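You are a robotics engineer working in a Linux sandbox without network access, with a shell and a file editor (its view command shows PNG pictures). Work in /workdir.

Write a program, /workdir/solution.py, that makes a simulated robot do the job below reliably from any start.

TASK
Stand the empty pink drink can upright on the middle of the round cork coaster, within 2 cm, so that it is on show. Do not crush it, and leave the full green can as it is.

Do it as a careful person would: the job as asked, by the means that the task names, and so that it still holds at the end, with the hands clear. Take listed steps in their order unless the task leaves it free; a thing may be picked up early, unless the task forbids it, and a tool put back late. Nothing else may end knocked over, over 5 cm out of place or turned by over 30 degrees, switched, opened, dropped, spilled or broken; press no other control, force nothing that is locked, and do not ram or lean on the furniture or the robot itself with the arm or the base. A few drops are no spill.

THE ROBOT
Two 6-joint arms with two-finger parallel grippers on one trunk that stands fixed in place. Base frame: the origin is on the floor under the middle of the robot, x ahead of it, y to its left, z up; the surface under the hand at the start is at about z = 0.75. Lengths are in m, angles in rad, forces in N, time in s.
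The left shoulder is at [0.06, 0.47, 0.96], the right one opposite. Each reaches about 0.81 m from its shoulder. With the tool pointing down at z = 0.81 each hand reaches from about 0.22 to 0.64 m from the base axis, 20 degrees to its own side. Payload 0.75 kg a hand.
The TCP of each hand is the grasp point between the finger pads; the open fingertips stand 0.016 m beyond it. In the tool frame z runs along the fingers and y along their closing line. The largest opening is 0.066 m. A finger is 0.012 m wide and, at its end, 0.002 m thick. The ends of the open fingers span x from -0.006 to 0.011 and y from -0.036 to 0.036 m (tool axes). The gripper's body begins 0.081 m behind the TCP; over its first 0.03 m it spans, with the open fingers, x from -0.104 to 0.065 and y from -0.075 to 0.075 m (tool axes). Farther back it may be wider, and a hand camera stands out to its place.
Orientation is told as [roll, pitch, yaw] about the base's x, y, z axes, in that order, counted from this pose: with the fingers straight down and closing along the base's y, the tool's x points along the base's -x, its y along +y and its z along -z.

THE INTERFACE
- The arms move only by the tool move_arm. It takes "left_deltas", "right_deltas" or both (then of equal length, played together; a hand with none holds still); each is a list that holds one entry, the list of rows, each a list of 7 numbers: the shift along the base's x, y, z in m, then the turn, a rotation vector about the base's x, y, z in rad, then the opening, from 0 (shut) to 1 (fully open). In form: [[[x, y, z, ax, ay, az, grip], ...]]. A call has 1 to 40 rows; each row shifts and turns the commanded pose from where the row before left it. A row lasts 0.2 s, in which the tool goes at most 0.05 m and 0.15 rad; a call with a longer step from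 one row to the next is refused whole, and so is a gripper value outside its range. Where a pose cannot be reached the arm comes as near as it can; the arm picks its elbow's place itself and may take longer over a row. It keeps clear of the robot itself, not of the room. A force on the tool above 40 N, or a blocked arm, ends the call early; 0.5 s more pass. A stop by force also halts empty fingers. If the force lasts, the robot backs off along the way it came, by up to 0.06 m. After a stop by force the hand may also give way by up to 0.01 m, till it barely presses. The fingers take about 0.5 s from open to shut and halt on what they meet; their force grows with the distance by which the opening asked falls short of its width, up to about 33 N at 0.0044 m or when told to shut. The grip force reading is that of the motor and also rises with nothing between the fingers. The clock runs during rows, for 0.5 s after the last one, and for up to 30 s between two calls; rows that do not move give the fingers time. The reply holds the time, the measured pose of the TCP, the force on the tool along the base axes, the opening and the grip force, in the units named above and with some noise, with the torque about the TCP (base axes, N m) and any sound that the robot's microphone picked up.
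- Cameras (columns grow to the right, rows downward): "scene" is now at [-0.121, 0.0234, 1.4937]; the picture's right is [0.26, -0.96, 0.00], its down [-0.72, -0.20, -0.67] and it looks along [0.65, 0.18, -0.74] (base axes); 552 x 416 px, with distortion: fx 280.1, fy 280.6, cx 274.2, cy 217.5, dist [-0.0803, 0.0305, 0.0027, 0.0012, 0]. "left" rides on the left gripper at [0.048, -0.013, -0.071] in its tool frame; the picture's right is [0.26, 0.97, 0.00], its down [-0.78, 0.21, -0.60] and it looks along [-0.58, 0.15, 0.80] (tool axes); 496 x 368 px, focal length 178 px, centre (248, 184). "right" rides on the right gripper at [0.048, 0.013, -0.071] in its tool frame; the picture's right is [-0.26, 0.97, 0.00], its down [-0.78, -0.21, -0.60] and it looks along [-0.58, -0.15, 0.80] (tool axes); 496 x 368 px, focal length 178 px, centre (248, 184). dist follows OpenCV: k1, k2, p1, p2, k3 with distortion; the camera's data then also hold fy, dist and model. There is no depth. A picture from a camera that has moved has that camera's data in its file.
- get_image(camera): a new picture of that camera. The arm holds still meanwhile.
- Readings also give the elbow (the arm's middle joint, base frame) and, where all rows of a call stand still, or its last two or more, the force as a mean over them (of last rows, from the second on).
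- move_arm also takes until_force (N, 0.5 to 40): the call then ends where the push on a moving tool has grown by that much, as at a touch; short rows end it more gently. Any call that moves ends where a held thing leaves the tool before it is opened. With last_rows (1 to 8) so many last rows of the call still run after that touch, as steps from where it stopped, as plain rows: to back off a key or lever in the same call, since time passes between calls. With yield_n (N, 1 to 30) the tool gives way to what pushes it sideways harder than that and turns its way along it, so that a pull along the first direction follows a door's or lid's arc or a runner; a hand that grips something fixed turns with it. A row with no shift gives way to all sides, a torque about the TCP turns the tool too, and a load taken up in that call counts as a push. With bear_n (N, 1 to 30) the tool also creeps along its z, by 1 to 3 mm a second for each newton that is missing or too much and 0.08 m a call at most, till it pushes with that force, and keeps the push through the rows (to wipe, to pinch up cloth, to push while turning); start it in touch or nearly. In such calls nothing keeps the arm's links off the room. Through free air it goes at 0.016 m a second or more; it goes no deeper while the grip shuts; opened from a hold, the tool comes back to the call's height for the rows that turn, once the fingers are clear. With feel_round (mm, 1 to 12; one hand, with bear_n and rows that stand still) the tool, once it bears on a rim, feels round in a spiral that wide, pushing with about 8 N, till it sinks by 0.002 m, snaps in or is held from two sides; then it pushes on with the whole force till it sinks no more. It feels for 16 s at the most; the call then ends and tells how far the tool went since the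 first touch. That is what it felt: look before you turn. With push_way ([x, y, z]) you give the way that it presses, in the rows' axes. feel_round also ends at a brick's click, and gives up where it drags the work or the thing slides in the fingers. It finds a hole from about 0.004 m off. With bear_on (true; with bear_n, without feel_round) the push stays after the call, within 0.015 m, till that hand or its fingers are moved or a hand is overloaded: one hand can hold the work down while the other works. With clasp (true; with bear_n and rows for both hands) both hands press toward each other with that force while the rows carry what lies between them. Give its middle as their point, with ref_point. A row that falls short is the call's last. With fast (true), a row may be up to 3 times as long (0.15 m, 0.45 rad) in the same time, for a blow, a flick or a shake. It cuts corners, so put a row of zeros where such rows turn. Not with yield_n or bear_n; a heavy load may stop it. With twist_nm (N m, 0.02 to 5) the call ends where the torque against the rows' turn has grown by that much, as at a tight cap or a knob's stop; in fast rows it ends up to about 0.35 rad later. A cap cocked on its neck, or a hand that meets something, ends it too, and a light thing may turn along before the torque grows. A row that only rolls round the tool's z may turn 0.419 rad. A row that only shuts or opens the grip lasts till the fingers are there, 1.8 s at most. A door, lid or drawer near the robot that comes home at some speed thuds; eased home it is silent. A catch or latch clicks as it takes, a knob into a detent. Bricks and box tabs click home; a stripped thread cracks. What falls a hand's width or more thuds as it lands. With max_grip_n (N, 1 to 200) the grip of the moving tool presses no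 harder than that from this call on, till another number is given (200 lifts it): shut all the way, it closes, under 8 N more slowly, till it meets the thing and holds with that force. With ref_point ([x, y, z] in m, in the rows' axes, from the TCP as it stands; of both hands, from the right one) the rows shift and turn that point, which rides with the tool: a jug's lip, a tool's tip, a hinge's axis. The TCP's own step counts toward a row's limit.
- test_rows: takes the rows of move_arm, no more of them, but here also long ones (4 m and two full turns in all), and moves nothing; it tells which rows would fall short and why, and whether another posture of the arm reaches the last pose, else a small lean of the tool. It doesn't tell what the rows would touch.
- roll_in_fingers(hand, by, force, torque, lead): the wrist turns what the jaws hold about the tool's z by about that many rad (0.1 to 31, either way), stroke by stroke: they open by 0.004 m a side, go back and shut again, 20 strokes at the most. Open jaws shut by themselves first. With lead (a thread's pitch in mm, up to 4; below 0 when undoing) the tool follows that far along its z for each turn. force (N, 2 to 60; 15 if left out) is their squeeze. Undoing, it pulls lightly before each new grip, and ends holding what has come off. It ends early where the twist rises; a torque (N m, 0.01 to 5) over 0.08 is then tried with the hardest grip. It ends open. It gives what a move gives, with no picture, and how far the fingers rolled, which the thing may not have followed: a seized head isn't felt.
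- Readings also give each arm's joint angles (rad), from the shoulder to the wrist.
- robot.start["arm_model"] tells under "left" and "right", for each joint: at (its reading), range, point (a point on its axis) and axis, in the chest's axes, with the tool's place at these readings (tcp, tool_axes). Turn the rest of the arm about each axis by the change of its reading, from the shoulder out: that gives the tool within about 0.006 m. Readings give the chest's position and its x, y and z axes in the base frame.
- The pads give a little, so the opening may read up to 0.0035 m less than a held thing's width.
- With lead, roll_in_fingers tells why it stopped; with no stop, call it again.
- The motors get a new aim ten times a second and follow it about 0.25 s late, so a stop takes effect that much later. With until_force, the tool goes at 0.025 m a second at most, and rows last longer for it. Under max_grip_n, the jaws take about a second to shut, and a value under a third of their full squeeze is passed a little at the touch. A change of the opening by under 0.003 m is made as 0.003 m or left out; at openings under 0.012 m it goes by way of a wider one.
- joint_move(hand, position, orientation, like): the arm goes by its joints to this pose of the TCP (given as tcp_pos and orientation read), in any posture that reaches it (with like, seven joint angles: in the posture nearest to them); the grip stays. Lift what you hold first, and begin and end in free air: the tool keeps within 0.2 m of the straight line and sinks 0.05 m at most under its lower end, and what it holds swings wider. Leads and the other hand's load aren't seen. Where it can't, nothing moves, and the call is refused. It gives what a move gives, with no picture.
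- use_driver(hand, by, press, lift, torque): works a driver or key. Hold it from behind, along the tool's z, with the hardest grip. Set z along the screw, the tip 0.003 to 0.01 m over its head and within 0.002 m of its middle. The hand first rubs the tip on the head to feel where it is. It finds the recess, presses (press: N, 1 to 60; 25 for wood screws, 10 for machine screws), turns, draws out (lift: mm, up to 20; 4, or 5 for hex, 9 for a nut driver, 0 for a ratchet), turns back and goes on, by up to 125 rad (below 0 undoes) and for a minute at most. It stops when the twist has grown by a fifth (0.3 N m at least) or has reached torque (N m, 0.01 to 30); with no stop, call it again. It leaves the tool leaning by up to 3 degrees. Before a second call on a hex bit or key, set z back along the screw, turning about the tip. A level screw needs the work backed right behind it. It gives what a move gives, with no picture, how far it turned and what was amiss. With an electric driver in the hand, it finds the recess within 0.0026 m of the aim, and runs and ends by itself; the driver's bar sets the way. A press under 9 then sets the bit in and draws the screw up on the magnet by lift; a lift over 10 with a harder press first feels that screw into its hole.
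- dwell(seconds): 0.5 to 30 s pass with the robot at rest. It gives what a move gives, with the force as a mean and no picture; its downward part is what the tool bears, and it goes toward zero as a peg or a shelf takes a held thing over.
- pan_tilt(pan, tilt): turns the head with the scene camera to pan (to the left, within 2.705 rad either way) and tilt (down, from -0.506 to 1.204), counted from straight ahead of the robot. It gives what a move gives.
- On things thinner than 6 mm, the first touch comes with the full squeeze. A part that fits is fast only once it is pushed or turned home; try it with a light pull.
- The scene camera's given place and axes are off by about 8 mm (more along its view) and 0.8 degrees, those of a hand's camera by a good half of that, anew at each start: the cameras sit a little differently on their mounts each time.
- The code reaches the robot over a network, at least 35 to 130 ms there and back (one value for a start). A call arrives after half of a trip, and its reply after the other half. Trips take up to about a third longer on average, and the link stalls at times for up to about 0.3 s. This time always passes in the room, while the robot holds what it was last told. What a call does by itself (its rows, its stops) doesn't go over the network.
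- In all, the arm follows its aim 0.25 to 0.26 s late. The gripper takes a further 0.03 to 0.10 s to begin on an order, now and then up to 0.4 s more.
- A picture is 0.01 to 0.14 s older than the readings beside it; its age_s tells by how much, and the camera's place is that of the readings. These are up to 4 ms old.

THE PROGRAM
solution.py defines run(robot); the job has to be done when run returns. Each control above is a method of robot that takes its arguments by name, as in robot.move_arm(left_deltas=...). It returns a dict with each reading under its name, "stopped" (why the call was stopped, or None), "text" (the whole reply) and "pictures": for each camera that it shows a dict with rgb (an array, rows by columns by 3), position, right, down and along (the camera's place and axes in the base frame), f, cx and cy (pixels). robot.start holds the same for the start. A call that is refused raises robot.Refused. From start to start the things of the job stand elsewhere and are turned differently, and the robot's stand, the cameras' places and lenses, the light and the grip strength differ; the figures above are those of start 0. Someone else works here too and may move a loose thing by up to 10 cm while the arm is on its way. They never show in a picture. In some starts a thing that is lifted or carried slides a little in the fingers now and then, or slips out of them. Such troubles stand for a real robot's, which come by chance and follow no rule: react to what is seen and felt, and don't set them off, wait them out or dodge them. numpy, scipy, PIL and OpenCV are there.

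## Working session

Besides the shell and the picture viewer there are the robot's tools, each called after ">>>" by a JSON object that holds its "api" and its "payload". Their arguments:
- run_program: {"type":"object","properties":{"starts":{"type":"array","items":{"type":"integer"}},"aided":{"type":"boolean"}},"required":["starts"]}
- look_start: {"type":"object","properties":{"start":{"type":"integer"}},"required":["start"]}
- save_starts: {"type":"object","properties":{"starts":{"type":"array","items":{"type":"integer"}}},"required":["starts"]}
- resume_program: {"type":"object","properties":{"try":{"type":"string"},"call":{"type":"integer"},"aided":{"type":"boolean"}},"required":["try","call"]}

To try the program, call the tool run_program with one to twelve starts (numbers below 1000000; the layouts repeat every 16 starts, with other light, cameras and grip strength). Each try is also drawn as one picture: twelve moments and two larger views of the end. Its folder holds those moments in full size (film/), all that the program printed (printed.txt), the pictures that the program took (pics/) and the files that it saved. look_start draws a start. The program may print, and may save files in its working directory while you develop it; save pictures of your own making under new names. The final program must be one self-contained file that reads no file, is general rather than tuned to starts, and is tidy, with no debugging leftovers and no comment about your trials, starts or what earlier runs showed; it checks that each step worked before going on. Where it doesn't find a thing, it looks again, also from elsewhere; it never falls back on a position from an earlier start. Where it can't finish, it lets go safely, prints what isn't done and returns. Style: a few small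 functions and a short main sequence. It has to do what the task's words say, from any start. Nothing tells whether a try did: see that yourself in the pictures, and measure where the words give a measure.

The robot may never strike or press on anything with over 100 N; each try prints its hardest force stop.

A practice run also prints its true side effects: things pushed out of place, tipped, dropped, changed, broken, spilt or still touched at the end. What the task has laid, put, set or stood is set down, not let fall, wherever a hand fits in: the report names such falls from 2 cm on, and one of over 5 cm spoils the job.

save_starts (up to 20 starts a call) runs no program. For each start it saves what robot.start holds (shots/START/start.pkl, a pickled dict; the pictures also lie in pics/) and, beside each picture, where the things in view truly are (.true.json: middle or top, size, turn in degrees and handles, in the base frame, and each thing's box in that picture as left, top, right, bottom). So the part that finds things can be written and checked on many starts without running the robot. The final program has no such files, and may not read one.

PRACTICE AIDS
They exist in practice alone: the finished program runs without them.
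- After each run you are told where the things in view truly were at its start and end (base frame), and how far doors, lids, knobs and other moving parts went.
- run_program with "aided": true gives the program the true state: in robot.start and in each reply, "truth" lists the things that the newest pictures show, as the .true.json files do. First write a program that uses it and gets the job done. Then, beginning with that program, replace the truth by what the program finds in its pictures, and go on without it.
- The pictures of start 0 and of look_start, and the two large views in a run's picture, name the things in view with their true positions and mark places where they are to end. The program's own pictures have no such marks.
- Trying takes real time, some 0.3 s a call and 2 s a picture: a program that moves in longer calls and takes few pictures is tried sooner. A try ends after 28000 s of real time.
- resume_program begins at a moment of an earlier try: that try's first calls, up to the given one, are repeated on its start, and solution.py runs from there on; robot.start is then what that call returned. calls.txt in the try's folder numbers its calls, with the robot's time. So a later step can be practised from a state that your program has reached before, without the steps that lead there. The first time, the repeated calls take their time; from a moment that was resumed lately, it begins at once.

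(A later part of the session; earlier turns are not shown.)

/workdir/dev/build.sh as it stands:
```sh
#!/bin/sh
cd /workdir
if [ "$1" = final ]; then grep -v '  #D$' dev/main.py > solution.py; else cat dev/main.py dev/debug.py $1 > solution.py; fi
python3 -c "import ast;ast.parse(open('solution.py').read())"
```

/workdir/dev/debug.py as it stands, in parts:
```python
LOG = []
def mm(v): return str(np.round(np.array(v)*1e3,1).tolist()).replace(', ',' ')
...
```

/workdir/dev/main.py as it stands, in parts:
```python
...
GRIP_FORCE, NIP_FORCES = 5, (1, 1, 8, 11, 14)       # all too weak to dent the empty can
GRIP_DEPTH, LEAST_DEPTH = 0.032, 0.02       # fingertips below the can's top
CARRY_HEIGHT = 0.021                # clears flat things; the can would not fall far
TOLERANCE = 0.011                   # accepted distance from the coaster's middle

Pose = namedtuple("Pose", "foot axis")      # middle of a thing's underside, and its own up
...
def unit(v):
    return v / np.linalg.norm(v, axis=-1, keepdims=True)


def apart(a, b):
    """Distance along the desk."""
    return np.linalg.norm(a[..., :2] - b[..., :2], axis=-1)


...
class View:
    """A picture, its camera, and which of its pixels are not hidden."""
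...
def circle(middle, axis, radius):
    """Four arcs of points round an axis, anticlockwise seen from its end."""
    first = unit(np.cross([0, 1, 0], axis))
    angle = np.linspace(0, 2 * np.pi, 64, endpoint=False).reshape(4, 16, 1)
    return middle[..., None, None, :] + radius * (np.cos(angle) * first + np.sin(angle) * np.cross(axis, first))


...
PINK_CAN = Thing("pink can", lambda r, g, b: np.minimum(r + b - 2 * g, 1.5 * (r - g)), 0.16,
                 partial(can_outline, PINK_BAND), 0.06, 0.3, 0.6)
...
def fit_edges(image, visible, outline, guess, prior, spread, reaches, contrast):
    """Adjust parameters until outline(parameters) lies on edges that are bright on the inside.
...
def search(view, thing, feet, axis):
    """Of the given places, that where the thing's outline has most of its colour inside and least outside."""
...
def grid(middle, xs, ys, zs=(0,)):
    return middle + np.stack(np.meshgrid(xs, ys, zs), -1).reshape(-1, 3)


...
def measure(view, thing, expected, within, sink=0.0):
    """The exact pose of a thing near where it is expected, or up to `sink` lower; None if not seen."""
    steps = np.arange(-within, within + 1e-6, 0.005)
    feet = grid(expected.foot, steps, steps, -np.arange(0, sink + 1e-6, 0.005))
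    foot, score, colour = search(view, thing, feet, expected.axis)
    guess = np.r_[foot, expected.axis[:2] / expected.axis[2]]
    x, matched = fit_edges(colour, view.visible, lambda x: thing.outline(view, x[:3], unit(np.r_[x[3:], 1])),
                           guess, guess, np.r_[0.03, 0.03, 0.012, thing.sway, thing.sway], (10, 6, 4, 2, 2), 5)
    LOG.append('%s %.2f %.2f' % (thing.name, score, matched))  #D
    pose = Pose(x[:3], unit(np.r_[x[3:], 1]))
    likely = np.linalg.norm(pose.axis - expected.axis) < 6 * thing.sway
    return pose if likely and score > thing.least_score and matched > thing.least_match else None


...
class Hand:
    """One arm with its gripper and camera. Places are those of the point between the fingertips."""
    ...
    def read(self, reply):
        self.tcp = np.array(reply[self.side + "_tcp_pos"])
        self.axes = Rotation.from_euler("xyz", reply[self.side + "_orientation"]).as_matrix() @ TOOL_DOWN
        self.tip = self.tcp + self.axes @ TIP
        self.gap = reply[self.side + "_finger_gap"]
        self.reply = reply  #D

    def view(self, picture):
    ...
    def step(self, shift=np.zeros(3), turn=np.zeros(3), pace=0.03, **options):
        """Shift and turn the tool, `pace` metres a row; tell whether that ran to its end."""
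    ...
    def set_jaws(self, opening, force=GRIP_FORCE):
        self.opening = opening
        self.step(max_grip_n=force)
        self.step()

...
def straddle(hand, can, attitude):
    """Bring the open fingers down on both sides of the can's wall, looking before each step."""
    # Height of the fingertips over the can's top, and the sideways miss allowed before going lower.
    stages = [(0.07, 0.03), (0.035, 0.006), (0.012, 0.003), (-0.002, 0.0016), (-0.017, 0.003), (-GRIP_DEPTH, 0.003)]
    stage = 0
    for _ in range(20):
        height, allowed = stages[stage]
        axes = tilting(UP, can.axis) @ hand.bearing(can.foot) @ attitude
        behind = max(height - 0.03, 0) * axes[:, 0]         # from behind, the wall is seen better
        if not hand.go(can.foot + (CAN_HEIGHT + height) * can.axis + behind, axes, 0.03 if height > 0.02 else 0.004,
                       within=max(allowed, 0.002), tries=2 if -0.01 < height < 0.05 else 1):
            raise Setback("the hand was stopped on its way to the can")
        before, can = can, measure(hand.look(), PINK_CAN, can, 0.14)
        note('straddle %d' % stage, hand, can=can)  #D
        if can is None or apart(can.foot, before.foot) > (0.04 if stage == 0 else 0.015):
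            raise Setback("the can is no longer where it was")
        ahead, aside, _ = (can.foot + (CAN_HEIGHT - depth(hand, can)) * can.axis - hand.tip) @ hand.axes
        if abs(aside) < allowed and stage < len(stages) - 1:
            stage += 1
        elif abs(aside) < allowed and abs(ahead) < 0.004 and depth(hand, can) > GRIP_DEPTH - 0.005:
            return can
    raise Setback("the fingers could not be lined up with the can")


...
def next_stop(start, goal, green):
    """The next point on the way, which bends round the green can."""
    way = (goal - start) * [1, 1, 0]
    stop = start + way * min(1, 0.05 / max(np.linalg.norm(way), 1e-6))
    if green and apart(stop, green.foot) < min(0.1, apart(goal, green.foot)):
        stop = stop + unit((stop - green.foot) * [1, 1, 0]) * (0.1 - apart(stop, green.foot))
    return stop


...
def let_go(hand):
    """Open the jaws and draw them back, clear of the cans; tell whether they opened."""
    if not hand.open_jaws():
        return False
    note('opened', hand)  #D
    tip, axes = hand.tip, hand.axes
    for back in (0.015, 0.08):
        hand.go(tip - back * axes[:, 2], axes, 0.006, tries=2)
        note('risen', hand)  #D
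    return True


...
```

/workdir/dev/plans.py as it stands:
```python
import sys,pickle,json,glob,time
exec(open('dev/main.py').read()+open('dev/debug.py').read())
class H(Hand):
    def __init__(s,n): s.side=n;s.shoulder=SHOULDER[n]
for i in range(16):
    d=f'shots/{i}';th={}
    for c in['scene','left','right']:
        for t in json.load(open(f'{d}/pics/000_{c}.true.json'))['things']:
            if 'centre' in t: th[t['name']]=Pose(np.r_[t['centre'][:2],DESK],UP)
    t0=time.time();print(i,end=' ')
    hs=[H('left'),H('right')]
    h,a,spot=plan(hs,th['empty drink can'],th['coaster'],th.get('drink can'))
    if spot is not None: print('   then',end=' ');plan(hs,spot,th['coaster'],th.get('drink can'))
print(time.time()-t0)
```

View /workdir/dev/m.png

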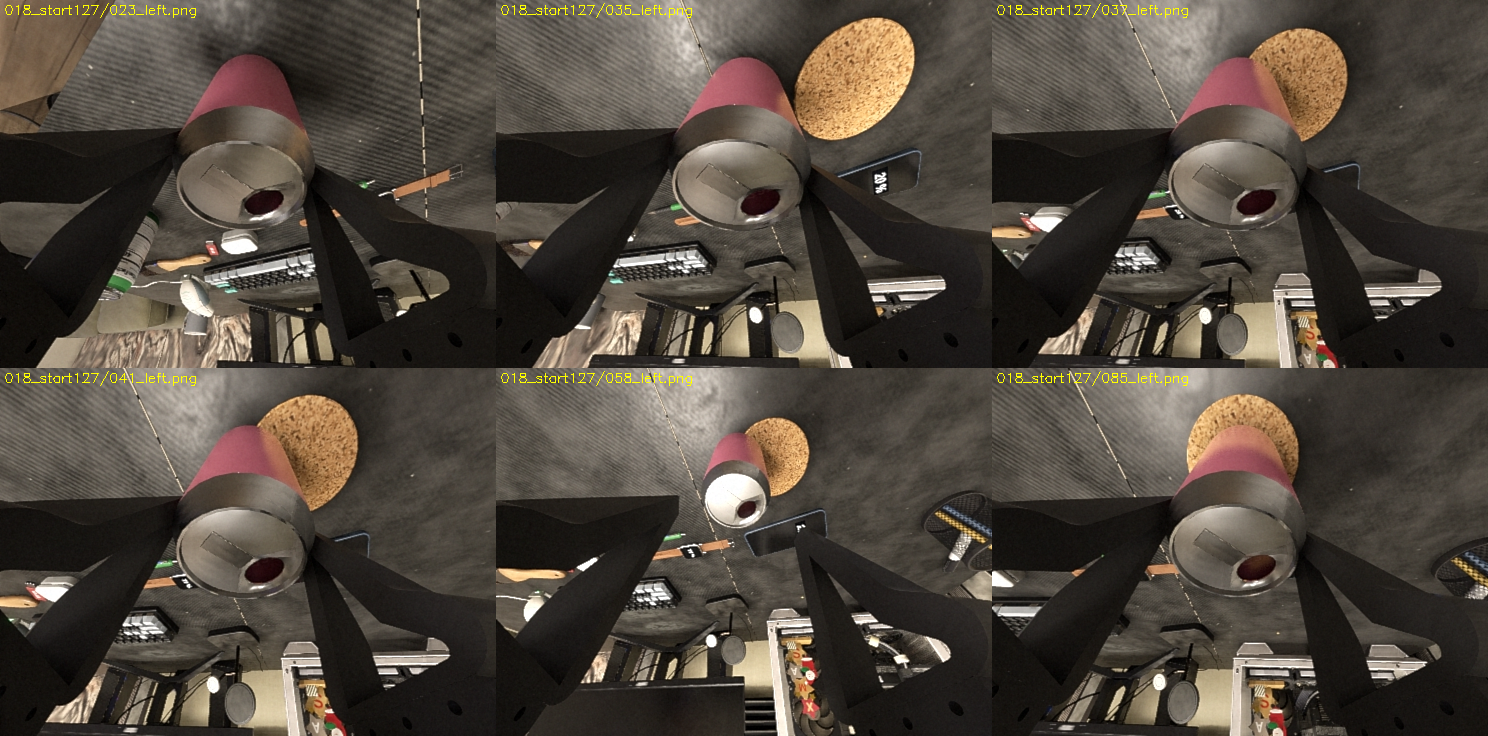

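```bash
cd /workdir && cat runs/018_start127/pics/037_left.json; ls runs/018_start127; sed -n 28,34p runs/018_start127/calls.txt | cut -c1-300; grep -h '^held' runs/01[58]_*/log.txt | sed 's/.*pink can //' | awk '{print $2}' | sort | uniq -c | head -30; echo; grep -h '^coaster' runs/01[58]_*/log.txt | sed 's/.*| coaster //' | awk '{printf "%.1f %.1f\n",$1,$2}' | sort | uniq -c
```

```text
{"position": [0.3699, 0.3122, 0.9332], "right": [0.2006, 0.9775, -0.0658], "down": [0.725, -0.1029, 0.6811], "along": [0.6589, -0.1843, -0.7293], "f": 177.9, "cx": 248.0, "cy": 184.0, "age_s": 0.015}calls.txt
film
film.png
log.txt
pics
printed.txt
solution.py
28 30.8 s get_image
29 32.9 s move_arm
30 33.0 s get_image
31 35.0 s move_arm
32 35.1 s get_image
33 36.6 s move_arm
34 38.0 s move_arm
      1 0.53
      1 0.60
      1 0.63
      2 0.83
      1 0.84
      2 0.86
      2 0.87
      5 0.88
      4 0.89
     10 0.90
     18 0.92
     25 0.93
     16 0.94
     24 0.95
     11 0.96
     11 0.97
     18 0.98
     33 1.00

     11 0.0 0.0
      1 0.1 0.0
      1 0.1 0.3
      1 0.2 0.0
      1 0.3 0.0
      2 0.3 0.2
      3 0.3 0.3
      2 0.3 0.4
      1 0.3 0.5
      1 0.4 0.0
      1 0.4 0.1
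      1 0.4 0.2
      1 0.4 0.4
      1 0.4 0.5
      1 0.5 0.2
      1 0.5 0.3
      1 0.5 0.4
      1 0.5 0.5
      3 0.5 0.6
      2 0.5 0.7
      2 0.5 0.9
      2 0.5 1.0
      1 0.6 0.1
      1 0.6 0.6
      1 0.6 0.8
      3 0.6 1.0
      1 0.7 0.5
      1 0.7 0.8
      2 0.7 0.9
      3 0.7 1.0
     13 0.8 1.0
      2 0.9 0.9
     19 0.9 1.0
     10 1.0 0.9
     33 1.0 1.0
```

```bash
cd /workdir && cat > dev/t127.py <<'EOF'
import json,sys
from PIL import Image
exec(open('dev/main.py').read()+open('dev/debug.py').read())
def pic(f):
    p=json.load(open(f+'.json'));p['rgb']=np.array(Image.open(f+'.png').convert('RGB'));return p
P='runs/018_start127/pics/'
v=View(pic(P+'035_left'))
can=measure(v,PINK_CAN,Pose(np.array([.407,.2454,.7718]),unit(np.array([.026,.024,1]))),0.02,0.01);print(can,LOG)
rel=((can.foot-v.position)@v.axes.T,can.axis@v.axes.T)
ims=[]
for n in('037','041','043'):
    p=pic(P+n+'_left');v=View(p)
    e=Pose(v.position+rel[0]@v.axes,rel[1]@v.axes)
    feet=grid(e.foot,np.arange(-.01,.011,.005),np.arange(-.01,.011,.005),-np.arange(0,.026,.005))
    foot,score,colour=search(v,PINK_CAN,feet,e.axis)
    im=cv2.resize(p['rgb'][30:150,170:330],None,fx=4,fy=4,interpolation=cv2.INTER_CUBIC)
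    for st,c in((foot,(0,255,0)),(e.foot,(255,255,0))):
        g=np.r_[st,e.axis[:2]/e.axis[2]]
        x,m=fit_edges(colour,v.visible,lambda x:PINK_CAN.outline(v,x[:3],unit(np.r_[x[3:],1])),g,g,np.r_[.03,.03,.012,.06,.06],(10,6,4,2,2),5)
        print(n,mm(st-e.foot),mm(x[:3]-e.foot),np.degrees(x[3:]-g[3:]).round(1),round(m,2))
        for q in PINK_CAN.outline(v,x[:3],unit(np.r_[x[3:],1])).reshape(-1,2): cv2.circle(im,tuple(((q-[170,30]+.5)*4).astype(int)),2,c,-1)
    cm=cv2.resize(np.clip(colour[30:150,170:330]*1.5+40,0,255).astype(np.uint8),None,fx=4,fy=4,interpolation=cv2.INTER_CUBIC)
    ims.append(np.vstack([im,np.dstack([cm]*3)]))
Image.fromarray(np.hstack(ims)).save('dev/m.png')
EOF
python3 dev/t127.py
```

```text
Pose(foot=array([0.40417593, 0.24339347, 0.77232248]), axis=array([0.01337323, 0.03420504, 0.99932536])) ['pink can 0.67 0.92']
037 [5.0 -10.0 -25.0] [0.1 -0.2 -0.5] [-0.   0.1] 0.89
037 [0.0 0.0 0.0] [0.1 -0.2 -0.2] [-0.   0.1] 0.91
041 [5.0 -10.0 -25.0] [0.1 -0.3 -0.4] [0.  0.2] 0.89
041 [0.0 0.0 0.0] [0.1 -0.3 -0.4] [0.  0.1] 0.91
043 [5.0 -10.0 -25.0] [8.6 -10.8 0.0] [-4.3  5.3] 0.56
043 [0.0 0.0 0.0] [0.2 0.7 0.9] [-0.2 -0.5] 0.92
```

View /workdir/dev/m.png

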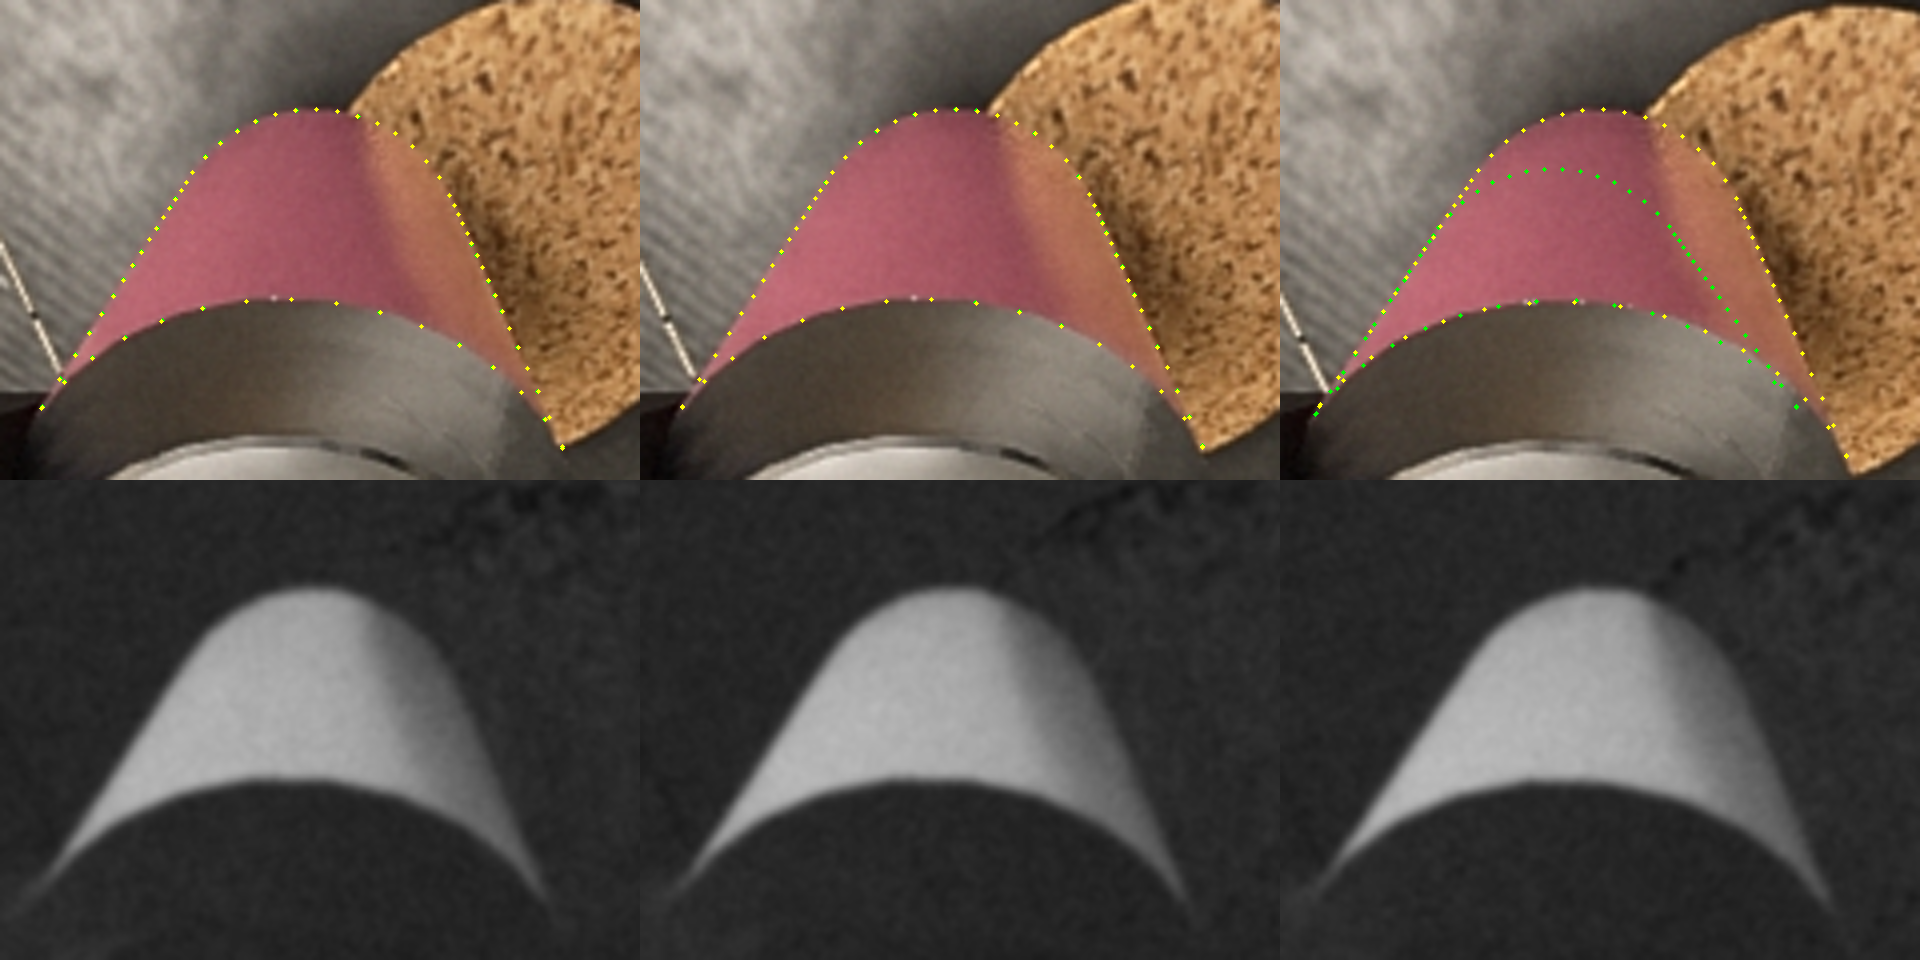

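```bash
cd /workdir && python3 - <<'EOF'
s=open('dev/main.py').read()
def rep(a,b):
    global s
    assert s.count(a)==1,a
    s=s.replace(a,b)
rep('''    guess = np.r_[foot, expected.axis[:2] / expected.axis[2]]
    x, matched = fit_edges(colour, view.visible, lambda x: thing.outline(view, x[:3], unit(np.r_[x[3:], 1])),
                           guess, guess, np.r_[0.03, 0.03, 0.012, thing.sway, thing.sway], (10, 6, 4, 2, 2), 5)
''','''    guesses = [np.r_[start, expected.axis[:2] / expected.axis[2]] for start in (foot, expected.foot)]
    fits = [fit_edges(colour, view.visible, lambda x: thing.outline(view, x[:3], unit(np.r_[x[3:], 1])), guess, guess,
                      np.r_[0.03, 0.03, 0.012, thing.sway, thing.sway], (10, 6, 4, 2, 2), 5) for guess in guesses]
    x, matched = max(fits, key=lambda fit: fit[1])
''')
open('dev/main.py','w').write(s)
EOF
cat > dev/exp8.py <<'EOF'

# inject: the can is let fall while moving, in the first carry, at a chosen distance from the coaster's middle
_move_can=move_can
STATE={'done':False}
def move_can(hand,can,aim,pace,**k):
    tr={t['name']:t for t in hand.reply.get('truth',[]) if 'centre' in t}
    if 'coaster' in tr: STATE['c']=np.array(tr['coaster']['centre'])
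    c=STATE.get('c')
    if not STATE['done'] and c is not None and apart(aim.foot,c)<0.085 and pace==0.01:
        STATE['done']=True
        want=0.052+0.02*((hand.reply['clock']*7.3)%1)
        here=np.array(tr['empty drink can']['centre']) if 'empty drink can' in tr else can.foot
        d=(c-here)*[1,1,0]
        hand.step(d*(1-(want+0.012)/np.linalg.norm(d)),pace=0.01)
        hand.set_jaws(0.0,1)
        rows=[[*(unit(d)*0.01),0,0,0,1.0]]*2+[[0]*6+[1.0]]*2
        hand.read(hand.robot.move_arm(**{hand.side+'_deltas':[rows]},max_grip_n=5))
        hand.set_jaws(0.0)
        print('SETBACK injected drop at %.3f'%want)
    return _move_can(hand,can,aim,pace,**k)
EOF
dev/build.sh dev/exp8.py
```

```text
(no output)
```

>>> {"api": "run_program", "payload": {"starts": [130,132,136,138], "aided": true}}

```text
start 130: the program ran to its end; ended at 131 s after 108 calls; force stops 0; side effects: none; picture: runs/019_start130/film.png
truly, at the start (base frame, m): empty drink can middle [0.385, -0.016, 0.807], turned -168.0 degrees; coaster top [0.382, 0.246, 0.756], turned -21.0 degrees; drink can middle [0.415, -0.202, 0.807], turned -90.0 degrees; yellow pencil middle [0.592, 0.548, 0.828], turned -86.0 degrees; blue pencil middle [0.579, 0.549, 0.819], turned -86.0 degrees; pen pot middle [0.578, 0.535, 0.799], turned -90.0 degrees; coaster middle [0.382, 0.246, 0.753], turned -21.0 degrees; blue phone middle [0.572, 0.255, 0.754], turned 11.0 degrees; desk lamp middle [0.496, 0.642, 0.955], turned 85.0 degrees; pen middle [0.533, 0.0, 0.755], turned -88.0 degrees; earbud case lid middle [0.555, -0.15, 0.771], turned to -0.0 degrees (shut 0.0, open 105.0); earbud case middle [0.555, -0.15, 0.758], turned -98.0 degrees; long watch strap middle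 [0.577, 0.0, 0.752], turned to 0.8 degrees (shut -20.0, open 75.0); smart watch middle [0.575, 0.065, 0.755], turned 2.0 degrees; buckle watch strap middle [0.573, 0.118, 0.752], turned to 0.9 degrees (shut -20.0, open 75.0); desk lamp plug middle [0.584, 0.726, 0.9], turned -11.0 degrees
truly, at the end (base frame, m): empty drink can middle [0.382, 0.247, 0.813], turned -130.0 degrees; drink can middle [0.415, -0.202, 0.807], turned -90.0 degrees; coaster middle [0.382, 0.246, 0.753], turned -21.0 degrees; desk lamp middle [0.496, 0.642, 0.955], turned 85.0 degrees; paint brush middle [0.567, -0.365, 0.758], turned -99.0 degrees; socket block switch middle [0.328, -0.7, 0.791], turned to 7.0 degrees (shut -7.0, open 7.0); yellow pencil middle [0.592, 0.548, 0.828], turned -86.0 degrees; pen pot middle [0.578, 0.535, 0.799], turned -90.0 degrees; blue phone middle [0.572, 0.255, 0.754], turned 11.0 degrees; red usb stick middle [0.565, -0.226, 0.754], turned 45.0 degrees; mouse dock plug middle [0.484, -0.7, 0.805], turned -90.0 degrees; mouse dock lead middle [0.553, -0.607, 0.763]; earbud case lid middle [0.555, -0.15, 0.771], turned to -0.0 degrees (shut 0.0, open 105.0); second control key middle [0.648, -0.309, 0.776], slid to -0.0 (shut 0.0, open 0.004); earbud case middle [0.555, -0.15, 0.758], turned -98.0 degrees; menu key middle [0.649, -0.285, 0.776], slid to -0.0 (shut 0.0, open 0.004)
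truly, parts that move: earbud case lid turns from 0 (shut) to 105 (open) degrees: -0 at the start, -0 to -0 on the way, -0 at the end; long watch strap turns from -20 (shut) to 75 (open) degrees: 0.8 at the start, 0.8 to 0.8 on the way, 0.8 at the end; buckle watch strap turns from -20 (shut) to 75 (open) degrees: 0.9 at the start, 0.9 to 0.9 on the way, 0.9 at the end; control key slides from 0 (shut) to 4 (open) mm: -0 at the start, -0 to -0 on the way, -0 at the end; desk lamp switch slides from 0 (shut) to 2 (open) mm: -0 at the start, -0 to -0 on the way, -0 at the end; second control key slides from 0 (shut) to 4 (open) mm: -0 at the start, -0 to -0 on the way, -0 at the end; socket block switch turns from -7 (shut) to 7 (open) degrees: 7 at the start, 7 to 7 on the way, 7 at the end; system key slides from 0 (shut) to 4 (open) mm: -0 at the start, -0 to -0 on the way, -0 at the end
PLAN left cost 0.17 lean/turn [-0.15  0.  ] None
SETBACK injected drop at 0.069
SETBACK the can has slipped out of the fingers
PLAN left cost 0.15 lean/turn [-0.15  0.  ] None
SETBACK the can is no longer where it was
PLAN left cost 0.15 lean/turn [-0.15  0.  ] None
The pink can stands on the middle of the coaster.

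start 132: the program ran to its end; ended at 105 s after 110 calls; force stops 0; side effects: can tipped; picture: runs/019_start132/film.png
truly, at the start (base frame, m): empty drink can middle [0.31, 0.147, 0.807], turned -73.0 degrees; coaster top [0.45, 0.295, 0.756], turned 93.0 degrees; drink can middle [0.415, -0.066, 0.807], turned -90.0 degrees; pen middle [0.533, 0.1, 0.755], turned -88.0 degrees; earbud case lid middle [0.555, -0.05, 0.771], turned to -0.0 degrees (shut 0.0, open 105.0); earbud case middle [0.555, -0.05, 0.758], turned -98.0 degrees; coaster middle [0.45, 0.295, 0.753], turned 93.0 degrees; long watch strap middle [0.577, 0.1, 0.752], turned to 0.8 degrees (shut -20.0, open 75.0); desk lamp middle [0.496, 0.742, 0.955], turned 85.0 degrees; smart watch middle [0.575, 0.165, 0.755], turned 2.0 degrees; buckle watch strap middle [0.573, 0.218, 0.752], turned to 0.9 degrees (shut -20.0, open 75.0); blue pencil middle [0.579, 0.649, 0.819], turned -86.0 degrees; yellow pencil middle [0.592, 0.648, 0.828], turned -86.0 degrees; pen pot middle [0.578, 0.635, 0.799], turned -90.0 degrees; system key middle [0.658, 0.029, 0.776], slid to -0.0 (shut 0.0, open 0.004); control key middle [0.659, 0.052, 0.776], slid to -0.0 (shut 0.0, open 0.004)
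truly, at the end (base frame, m): empty drink can middle [0.441, 0.308, 0.788], turned -46.0 degrees; socket block switch middle [0.328, -0.6, 0.791], turned to 7.0 degrees (shut -7.0, open 7.0); coaster middle [0.473, 0.321, 0.753], turned 89.0 degrees; mouse dock plug middle [0.484, -0.6, 0.805], turned -90.0 degrees; mouse dock lead middle [0.553, -0.507, 0.763]; blue phone middle [0.572, 0.355, 0.754], turned 11.0 degrees; paint brush middle [0.567, -0.265, 0.758], turned -99.0 degrees; drink can middle [0.415, -0.066, 0.807], turned -90.0 degrees; desk lamp middle [0.496, 0.742, 0.955], turned 85.0 degrees; buckle watch strap middle [0.573, 0.218, 0.752], turned to 0.9 degrees (shut -20.0, open 75.0); blue pencil middle [0.579, 0.649, 0.819], turned -86.0 degrees; yellow pencil middle [0.592, 0.648, 0.828], turned -86.0 degrees; pen pot middle [0.578, 0.635, 0.799], turned -90.0 degrees
truly, parts that move: earbud case lid turns from 0 (shut) to 105 (open) degrees: -0 at the start, -0 to -0 on the way, -0 at the end; long watch strap turns from -20 (shut) to 75 (open) degrees: 0.8 at the start, 0.8 to 0.8 on the way, 0.8 at the end; buckle watch strap turns from -20 (shut) to 75 (open) degrees: 0.9 at the start, 0.9 to 0.9 on the way, 0.9 at the end; system key slides from 0 (shut) to 4 (open) mm: -0 at the start, -0 to -0 on the way, -0 at the end; control key slides from 0 (shut) to 4 (open) mm: -0 at the start, -0 to -0 on the way, -0 at the end; alt key slides from 0 (shut) to 4 (open) mm: -0 at the start, -0 to -0 on the way, -0 at the end; socket block switch turns from -7 (shut) to 7 (open) degrees: 7 at the start, 7 to 7 on the way, 7 at the end; shift key slides from 0 (shut) to 4 (open) mm: -0 at the start, -0 to -0 on the way, -0 at the end
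PLAN left cost 0.15 lean/turn [-0.15  0.  ] None
SETBACK injected drop at 0.060
SETBACK stop: stopped in row 7 (left hand): the held thing left the tool; the commanded pose is now the measured one
SETBACK the can has slipped out of the fingers
SETBACK the coaster was not found
SETBACK the coaster was not found
SETBACK the coaster was not found
SETBACK the coaster was not found
SETBACK the coaster was not found
SETBACK the coaster was not found
SETBACK the coaster was not found
SETBACK the coaster was not found
Not done: the coaster was not found

start 136: the program ran to its end; ended at 110 s after 96 calls; force stops 0; side effects: none; picture: runs/019_start136/film.png
truly, at the start (base frame, m): empty drink can middle [0.36, 0.046, 0.807], turned -170.0 degrees; coaster top [0.472, 0.247, 0.756], turned -19.0 degrees; drink can middle [0.465, -0.155, 0.807], turned -90.0 degrees; coaster middle [0.472, 0.247, 0.753], turned -19.0 degrees; earbud case lid middle [0.605, -0.1, 0.771], turned to -0.0 degrees (shut 0.0, open 105.0); pen middle [0.583, 0.05, 0.755], turned -88.0 degrees; earbud case middle [0.605, -0.1, 0.758], turned -98.0 degrees; blue phone middle [0.622, 0.305, 0.754], turned 11.0 degrees; red usb stick middle [0.615, -0.176, 0.754], turned 45.0 degrees; long watch strap middle [0.627, 0.05, 0.752], turned to 0.8 degrees (shut -20.0, open 75.0); blue pencil middle [0.629, 0.599, 0.819], turned -86.0 degrees; yellow pencil middle [0.642, 0.598, 0.828], turned -86.0 degrees; smart watch middle [0.625, 0.115, 0.755], turned 2.0 degrees; desk lamp middle [0.546, 0.692, 0.955], turned 85.0 degrees; pen pot middle [0.628, 0.585, 0.799], turned -90.0 degrees; buckle watch strap middle [0.623, 0.168, 0.752], turned to 0.9 degrees (shut -20.0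, open 75.0)
truly, at the end (base frame, m): empty drink can middle [0.489, 0.282, 0.813], turned -130.0 degrees; coaster top [0.489, 0.284, 0.756], turned -15.0 degrees; socket block switch middle [0.378, -0.65, 0.791], turned to 7.0 degrees (shut -7.0, open 7.0); coaster middle [0.489, 0.284, 0.753], turned -15.0 degrees; drink can middle [0.465, -0.155, 0.807], turned -90.0 degrees; desk lamp middle [0.546, 0.692, 0.955], turned 85.0 degrees; mouse dock plug middle [0.534, -0.65, 0.805], turned -90.0 degrees; paint brush middle [0.617, -0.315, 0.758], turned -99.0 degrees; mouse dock lead middle [0.603, -0.557, 0.763]; blue phone middle [0.622, 0.305, 0.754], turned 11.0 degrees; blue pencil middle [0.629, 0.599, 0.819], turned -86.0 degrees; yellow pencil middle [0.642, 0.598, 0.828], turned -86.0 degrees; pen pot middle [0.628, 0.585, 0.799], turned -90.0 degrees
truly, parts that move: earbud case lid turns from 0 (shut) to 105 (open) degrees: -0 at the start, -0 to -0 on the way, -0 at the end; long watch strap turns from -20 (shut) to 75 (open) degrees: 0.8 at the start, 0.8 to 0.8 on the way, 0.8 at the end; buckle watch strap turns from -20 (shut) to 75 (open) degrees: 0.9 at the start, 0.9 to 0.9 on the way, 0.9 at the end; alt key slides from 0 (shut) to 4 (open) mm: -0 at the start, -0 to -0 on the way, -0 at the end; system key slides from 0 (shut) to 4 (open) mm: -0 at the start, -0 to -0 on the way, -0 at the end; space bar slides from 0 (shut) to 4 (open) mm: -0 at the start, -0 to -0 on the way, -0 at the end; control key slides from 0 (shut) to 4 (open) mm: -0 at the start, -0 to -0 on the way, -0 at the end; socket block switch turns from -7 (shut) to 7 (open) degrees: 7 at the start, 7 to 7 on the way, 7 at the end
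PLAN left cost 0.15 lean/turn [-0.15  0.  ] None
SETBACK injected drop at 0.056
PLAN left cost 0.15 lean/turn [-0.15  0.  ] None
The pink can stands on the middle of the coaster.

start 138: the program ran to its end; ended at 134 s after 110 calls; force stops 0; side effects: coaster was pushed out of place; picture: runs/019_start138/film.png
truly, at the start (base frame, m): empty drink can middle [0.556, -0.103, 0.807], turned 77.0 degrees; coaster top [0.43, 0.061, 0.756], turned 35.0 degrees; coaster middle [0.43, 0.061, 0.753], turned 35.0 degrees; drink can middle [0.467, -0.25, 0.807], turned -90.0 degrees; pen middle [0.633, 0.05, 0.755], turned -88.0 degrees; smart watch middle [0.675, 0.115, 0.755], turned 2.0 degrees; long watch strap middle [0.677, 0.05, 0.752], turned to 0.8 degrees (shut -20.0, open 75.0); buckle watch strap middle [0.673, 0.168, 0.752], turned to 0.9 degrees (shut -20.0, open 75.0); earbud case lid middle [0.655, -0.1, 0.771], turned to -0.0 degrees (shut 0.0, open 105.0)
truly, at the end (base frame, m): empty drink can middle [0.376, 0.111, 0.813], turned 97.0 degrees; drink can middle [0.467, -0.25, 0.807], turned -90.0 degrees; socket block switch middle [0.428, -0.65, 0.791], turned to 7.0 degrees (shut -7.0, open 7.0); coaster middle [0.375, 0.11, 0.753], turned 36.0 degrees; desk lamp middle [0.596, 0.692, 0.955], turned 85.0 degrees; mouse dock plug middle [0.584, -0.65, 0.805], turned -90.0 degrees
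truly, parts that move: long watch strap turns from -20 (shut) to 75 (open) degrees: 0.8 at the start, 0.8 to 0.8 on the way, 0.8 at the end; buckle watch strap turns from -20 (shut) to 75 (open) degrees: 0.9 at the start, 0.9 to 0.9 on the way, 0.9 at the end; earbud case lid turns from 0 (shut) to 105 (open) degrees: -0 at the start, -0 to -0 on the way, -0 at the end; socket block switch turns from -7 (shut) to 7 (open) degrees: 7 at the start, 7 to 7 on the way, 7 at the end; space bar slides from 0 (shut) to 4 (open) mm: -0 at the start, -0 to -0 on the way, -0 at the end; second alt key slides from 0 (shut) to 4 (open) mm: -0 at the start, -0 to -0 on the way, -0 at the end; function key slides from 0 (shut) to 4 (open) mm: -0 at the start, -0 to -0 on the way, -0 at the end; menu key slides from 0 (shut) to 4 (open) mm: -0 at the start, -0 to -0 on the way, -0 at the end
PLAN right cost 0.45 lean/turn [-0.45  0.  ] None
SETBACK injected drop at 0.063
PLAN left cost 0.15 lean/turn [-0.15  0.  ] None
SETBACK the can is no longer where it was
PLAN left cost 0.33 lean/turn [-0.3  0. ] None
The pink can stands on the middle of the coaster.
```

```bash
cd /workdir && for s in 132 136 138 130; do echo == $s; grep -A12 -B2 injected runs/019_start$s/log.txt | cut -c1-200; done
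```

```text
== 132
held can=[385.5 208.9 770.9]/[-2.1 1.1] off(x -1.3 y 0.3 d 31.9) aim=[382.6 209.4 771.0] gap 64.4/4.9 F[0 0 5] t32 TRUE[381 215 828] 0 | pink can 0.60 0.92
coaster coaster=[452.7 289.2 751.8]/[-2.0 0.9] | coaster 1.00 1.00
SETBACK injected drop at 0.060
SETBACK stop: stopped in row 7 (left hand): the held thing left the tool; the commanded pose is now the measured one
held can=None aim=[417.6 247.3 772.8] gap 46.4/4.0 F[1 2 1] t43 TRUE[433 286 811] 34 | pink can 0.40 0.36
SETBACK the can has slipped out of the fingers
NIP 1 0.0464
opened gap 66.1/0.0 F[0 1 1] t47 TRUE[438 298 806] 52 | 
risen gap 66.1/0.0 F[0 0 -9] t50 TRUE[441 308 788] 90 | 
risen gap 66.1/0.1 F[1 0 -10] t52 TRUE[441 308 788] 90 | 
survey can=None coaster=None green=[408.0 -72.0 750.0] | pink can 0.31 0.33;coaster 0.35 0.20;green 0.65
survey can=None coaster=None green=[408.0 -72.0 750.0] | pink can 0.32 0.36;coaster 0.37 0.27
survey can=None coaster=None green=[408.0 -72.0 750.0] | pink can 0.34 0.33;coaster 0.34 0.16
survey can=None coaster=None green=[408.0 -72.0 750.0] | cal 1.00 [-4.7 -1.5 -3.1];pink can 0.37 0.42;coaster 0.27 0.37
survey can=None coaster=None green=[408.0 -72.0 750.0] | cal 0.97 [-2.4 -0.9 2.4];pink can 0.19 0.26;coaster 0.49 0.42
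== 136
held can=[426.7 169.3 773.6]/[0.9 2.7] off(x -0.4 y 0.1 d 30.0) aim=[427.6 170.2 772.7] gap 64.6/5.2 F[15 -11 -3] t37 TRUE[428 176 830] 1 | pink can 0.62 0.97
coaster coaster=[467.7 240.4 748.7]/[0.5 1.9] | coaster 1.00 1.00
SETBACK injected drop at 0.056
held can=None aim=[451.7 212.6 769.7] gap 62.3/6.2 F[12 -7 0] t46 TRUE[469 249 813] 0 | pink can 0.17 0.44
coaster coaster=None | coaster 0.68 0.67
held can=None aim=[453.3 211.2 759.7] gap 62.7/12.0 F[-12 6 16] t50 TRUE[472 248 812] 1 | pink can 0.16 0.36
held can=None aim=[453.3 211.2 752.7] gap 63.4/5.4 F[7 -4 2] t55 TRUE[472 250 813] 0 | pink can 0.18 0.16
NIP 1 0.0634
opened gap 66.0/0.1 F[0 -1 -1] t59 TRUE[471 250 813] 0 | 
risen gap 66.0/0.2 F[2 -2 -8] t62 TRUE[471 250 813] 0 | 
risen gap 66.0/0.1 F[-1 -1 -10] t64 TRUE[470 250 813] 0 | 
survey can=[484.6 249.9 756.0] coaster=[500.2 283.3 750.0] green=[488.0 -168.0 750.0] | pink can 0.78 0.81;coaster 1.00 1.00;green 0.50
PLAN left cost 0.15 lean/turn [-0.15  0.  ] None
straddle 0 can=[471.1 240.3 762.1]/[-1.0 2.9] off(x -35.1 y -10.3 d -58.4) gap 66.0/0.1 F[-12 8 -1] t71 TRUE[470 250 813] 0 | cal 1.00 [0.0 -2.0 -5.7];pink can 0.37 0.88
straddle 1 can=[470.5 241.2 761.6]/[-0.6 3.0] off(x -5.0 y 1.3 d -34.5) gap 66.0/0.1 F[-13 7 0] t72 TRUE[470 250 813] 0 | cal 1.00 [-0.0 -1.9 -5.7];pink can 0.34 0.83
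== 138
held can=[498.2 -17.1 772.8]/[0.1 -2.3] off(x -1.5 y -0.1 d 33.2) aim=[498.1 -16.7 772.8] gap 65.0/5.0 F[-17 -18 -1] t34 TRUE[497 -22 829] 0 | pink can 0.84 0.89
coaster coaster=[431.0 65.9 756.7]/[-0.4 -2.1] | coaster 0.98 1.00
SETBACK injected drop at 0.063
held can=None aim=[466.7 21.8 777.7] gap 62.6/4.3 F[-9 -14 2] t43 TRUE[438 50 816] 12 | pink can 0.18 0.22
coaster coaster=None | coaster 1.00 0.55
held can=None aim=[466.4 19.5 767.7] gap 65.2/4.4 F[7 8 8] t46 TRUE[440 50 814] 12 | pink can 0.19 0.17
held can=None aim=[466.4 19.5 760.7] gap 65.2/5.0 F[-12 -20 4] t50 TRUE[435 53 810] 7 | pink can 0.14 0.17
NIP 1 0.0652
opened gap 65.9/0.0 F[-3 -4 0] t55 TRUE[434 53 810] 6 | 
risen gap 65.9/0.0 F[18 27 -4] t58 TRUE[430 53 808] 0 | 
risen gap 65.9/0.0 F[16 24 1] t62 TRUE[430 53 807] 0 | 
survey can=[430.7 46.3 750.0] coaster=[374.0 101.1 750.0] green=[472.0 -256.0 750.0] | pink can 0.53 0.81;coaster 1.00 0.96;green 0.67
PLAN left cost 0.15 lean/turn [-0.15  0.  ] None
straddle 0 can=[432.9 56.5 750.7]/[-1.3 -0.9] off(x -37.8 y 4.8 d -61.3) gap 65.9/0.1 F[-12 15 -4] t71 TRUE[430 53 807] 0 | cal 1.00 [-0.0 -3.8 0.9];pink can 0.34 0.88
straddle 1 can=[418.6 0.5 746.9]/[-0.8 -0.9] off(x -39.2 y -44.9 d -35.8) gap 65.9/0.1 F[-15 17 -3] t72 TRUE[419 1 807] 0 | cal 0.99 [-0.0 -3.7 0.9];pink can 0.73 0.91
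== 130
held can=[392.9 134.3 772.1]/[-1.6 -1.8] off(x -1.3 y 0.2 d 29.8) aim=[391.6 136.8 768.6] gap 65.0/4.4 F[8 -10 -4] t38 TRUE[388 129 831] 1 | pink can 0.60 0.90
coaster coaster=[389.7 252.7 752.2]/[-1.3 -2.3] | coaster 1.00 0.97
SETBACK injected drop at 0.069
held can=[393.3 165.6 749.4]/[-0.9 -0.7] off(x -54.7 y -48.6 d 1.0) aim=[391.5 184.3 773.2] gap 0.0/0.0 F[13 -11 -1] t51 TRUE[394 159 807] 0 | pink can 0.72 0.93
SETBACK the can has slipped out of the fingers
NIP 1 0.0
opened gap 65.8/0.1 F[4 -3 -5] t56 TRUE[394 159 807] 0 | 
risen gap 65.8/0.0 F[-3 2 -9] t58 TRUE[394 159 807] 0 | 
risen gap 65.8/0.0 F[-1 2 -10] t61 TRUE[394 159 807] 0 | 
survey can=[381.5 152.5 750.0] coaster=[366.2 235.2 750.0] green=[408.0 -208.0 750.0] | pink can 0.60 0.73;coaster 1.00 0.90;green 0.65
PLAN left cost 0.15 lean/turn [-0.15  0.  ] None
straddle 0 can=[397.4 168.3 753.5]/[-1.5 -2.2] off(x -47.8 y 14.0 d -59.9) gap 65.8/0.1 F[-9 10 -1] t68 TRUE[394 159 807] 0 | cal 1.00 [-4.7 0.9 2.1];pink can 0.41 0.88
straddle 1 can=[438.4 109.1 750.3]/[-1.7 -1.5] off(x -74.5 y -12.9 d -36.8) gap 65.8/0.0 F[-12 12 -1] t69 TRUE[427 114 807] 0 | cal 1.00 [-4.7 0.9 2.0];pink can 0.65 0.88
SETBACK the can is no longer where it was
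opened gap 65.8/0.0 F[-12 12 -1] t69 TRUE[427 114 807] 0 | 
```

View /workdir/runs/019_start132/film.png

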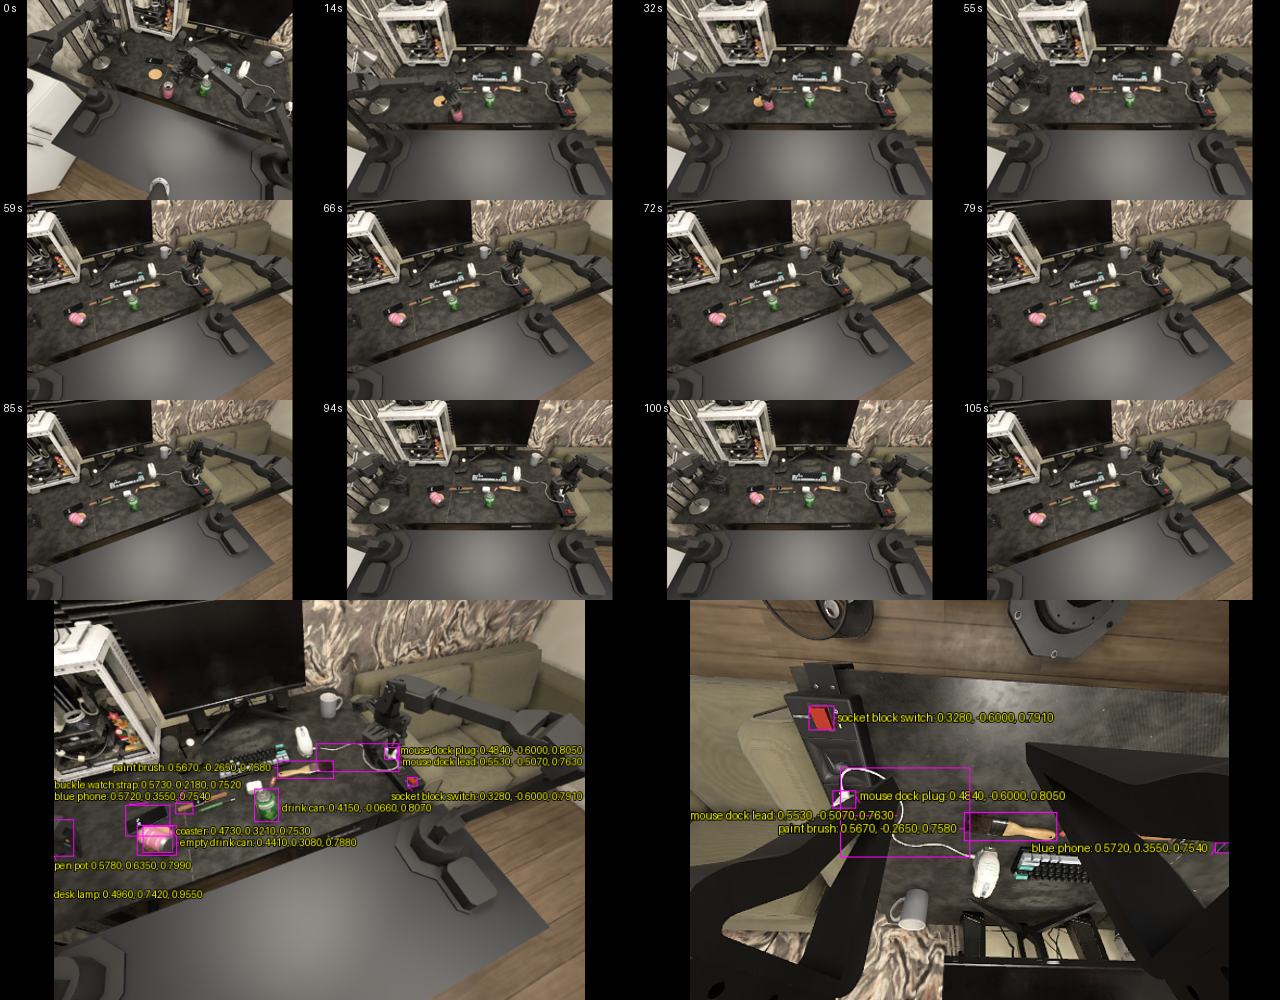

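```bash
cd /workdir && python3 - <<'EOF'
s=open('dev/main.py').read()
def rep(a,b):
    global s
    assert s.count(a)==1,a
    s=s.replace(a,b)
rep('''GRIP_DEPTH, LEAST_DEPTH = 0.032, 0.02       # fingertips below the can's top
CARRY_HEIGHT = 0.021                # clears flat things; the can would not fall far
''','''GRIP_DEPTH, LEAST_DEPTH = 0.043, 0.03       # fingertips below the can's top
CARRY_HEIGHT = 0.019                # clears flat things; the can would not fall far
STRIDE = 0.03                       # between looks; too short to pull over a can that has slid down
''')
rep('''(-0.017, 0.003), (-GRIP_DEPTH''','''(-0.02, 0.003), (-GRIP_DEPTH''')
rep('''min(1, 0.05 / max(''','''min(1, STRIDE / max(''')
rep('''    for _ in range(20):
        can, view, well''','''    for _ in range(30):
        can, view, well''')
rep('''for back in (0.015, 0.08):''','''for back in (0.02, 0.1):''')
open('dev/main.py','w').write(s)
EOF
python3 dev/plans.py
cat > dev/exp8.py <<'EOF'

# inject: in the middle of a carrying step near the coaster the can slides down to the desk
_step=Hand.step
STATE={'done':False}
def step(hand,shift=np.zeros(3),turn=np.zeros(3),pace=0.03,**k):
    for t in hand.reply.get('truth',[]):
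        if 'centre' in t: STATE[t['name']]=np.array(t['centre'])
    STATE.setdefault('at',0.075+0.05*((hand.robot.start['left_tcp_pos'][0]*7919)%1))
    if not STATE['done'] and pace==0.01 and hand.opening==0 and np.linalg.norm(shift[:2])>0.02 and apart(STATE['coaster'],STATE['empty drink can'])<STATE['at']:
        STATE['done']=True
        print('SETBACK injected slip at %.3f'%apart(STATE['coaster'],STATE['empty drink can']))
        _step(hand,shift*0.2,turn*0.2,pace)
        hand.set_jaws(0.0,1);hand.set_jaws(1.0);hand.set_jaws(0.0)
        return _step(hand,shift*0.8,turn*0.8,pace)
    return _step(hand,shift,turn,pace,**k)
Hand.step=step
EOF
dev/build.sh dev/exp8.py
```

```text
0 PLAN right cost 0.44 lean/turn [-0.15  0.  ] [367.2 -22.9 750.0]
   then PLAN left cost 0.15 lean/turn [-0.15  0.  ] None
1 PLAN left cost 0.15 lean/turn [-0.15  0.  ] None
2 PLAN left cost 0.20 lean/turn [-0.2  0. ] None
3 PLAN right cost 0.49 lean/turn [-0.2  0. ] [415.2 -3.8 750.0]
   then PLAN left cost 0.20 lean/turn [-0.2  0. ] None
4 PLAN left cost 0.15 lean/turn [-0.15  0.  ] None
5 PLAN right cost 0.78 lean/turn [-0.3  0. ] [469.9 -12.3 750.0]
   then PLAN left cost 0.40 lean/turn [-0.4  0. ] None
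6 PLAN left cost 0.20 lean/turn [-0.2  0. ] None
7 PLAN right cost 0.22 lean/turn [-0.15  0.4 ] None
8 PLAN left cost 0.15 lean/turn [-0.15  0.  ] None
9 PLAN left cost 0.15 lean/turn [-0.15  0.  ] None
10 PLAN right cost 0.50 lean/turn [-0.5  0. ] None
11 PLAN right cost 0.83 lean/turn [-0.3  0. ] [479.1 -27.1 750.0]
   then PLAN left cost 0.50 lean/turn [-0.5  0. ] None
12 PLAN left cost 0.15 lean/turn [-0.15  0.  ] None
13 PLAN right cost 0.66 lean/turn [-0.25  0.  ] [450.3 -16.3 750.0]
   then PLAN left cost 0.35 lean/turn [-0.35  0.  ] None
14 PLAN left cost 0.15 lean/turn [-0.15  0.  ] None
15 PLAN left cost 0.15 lean/turn [-0.15  0.  ] None
0.004914283752441406
```

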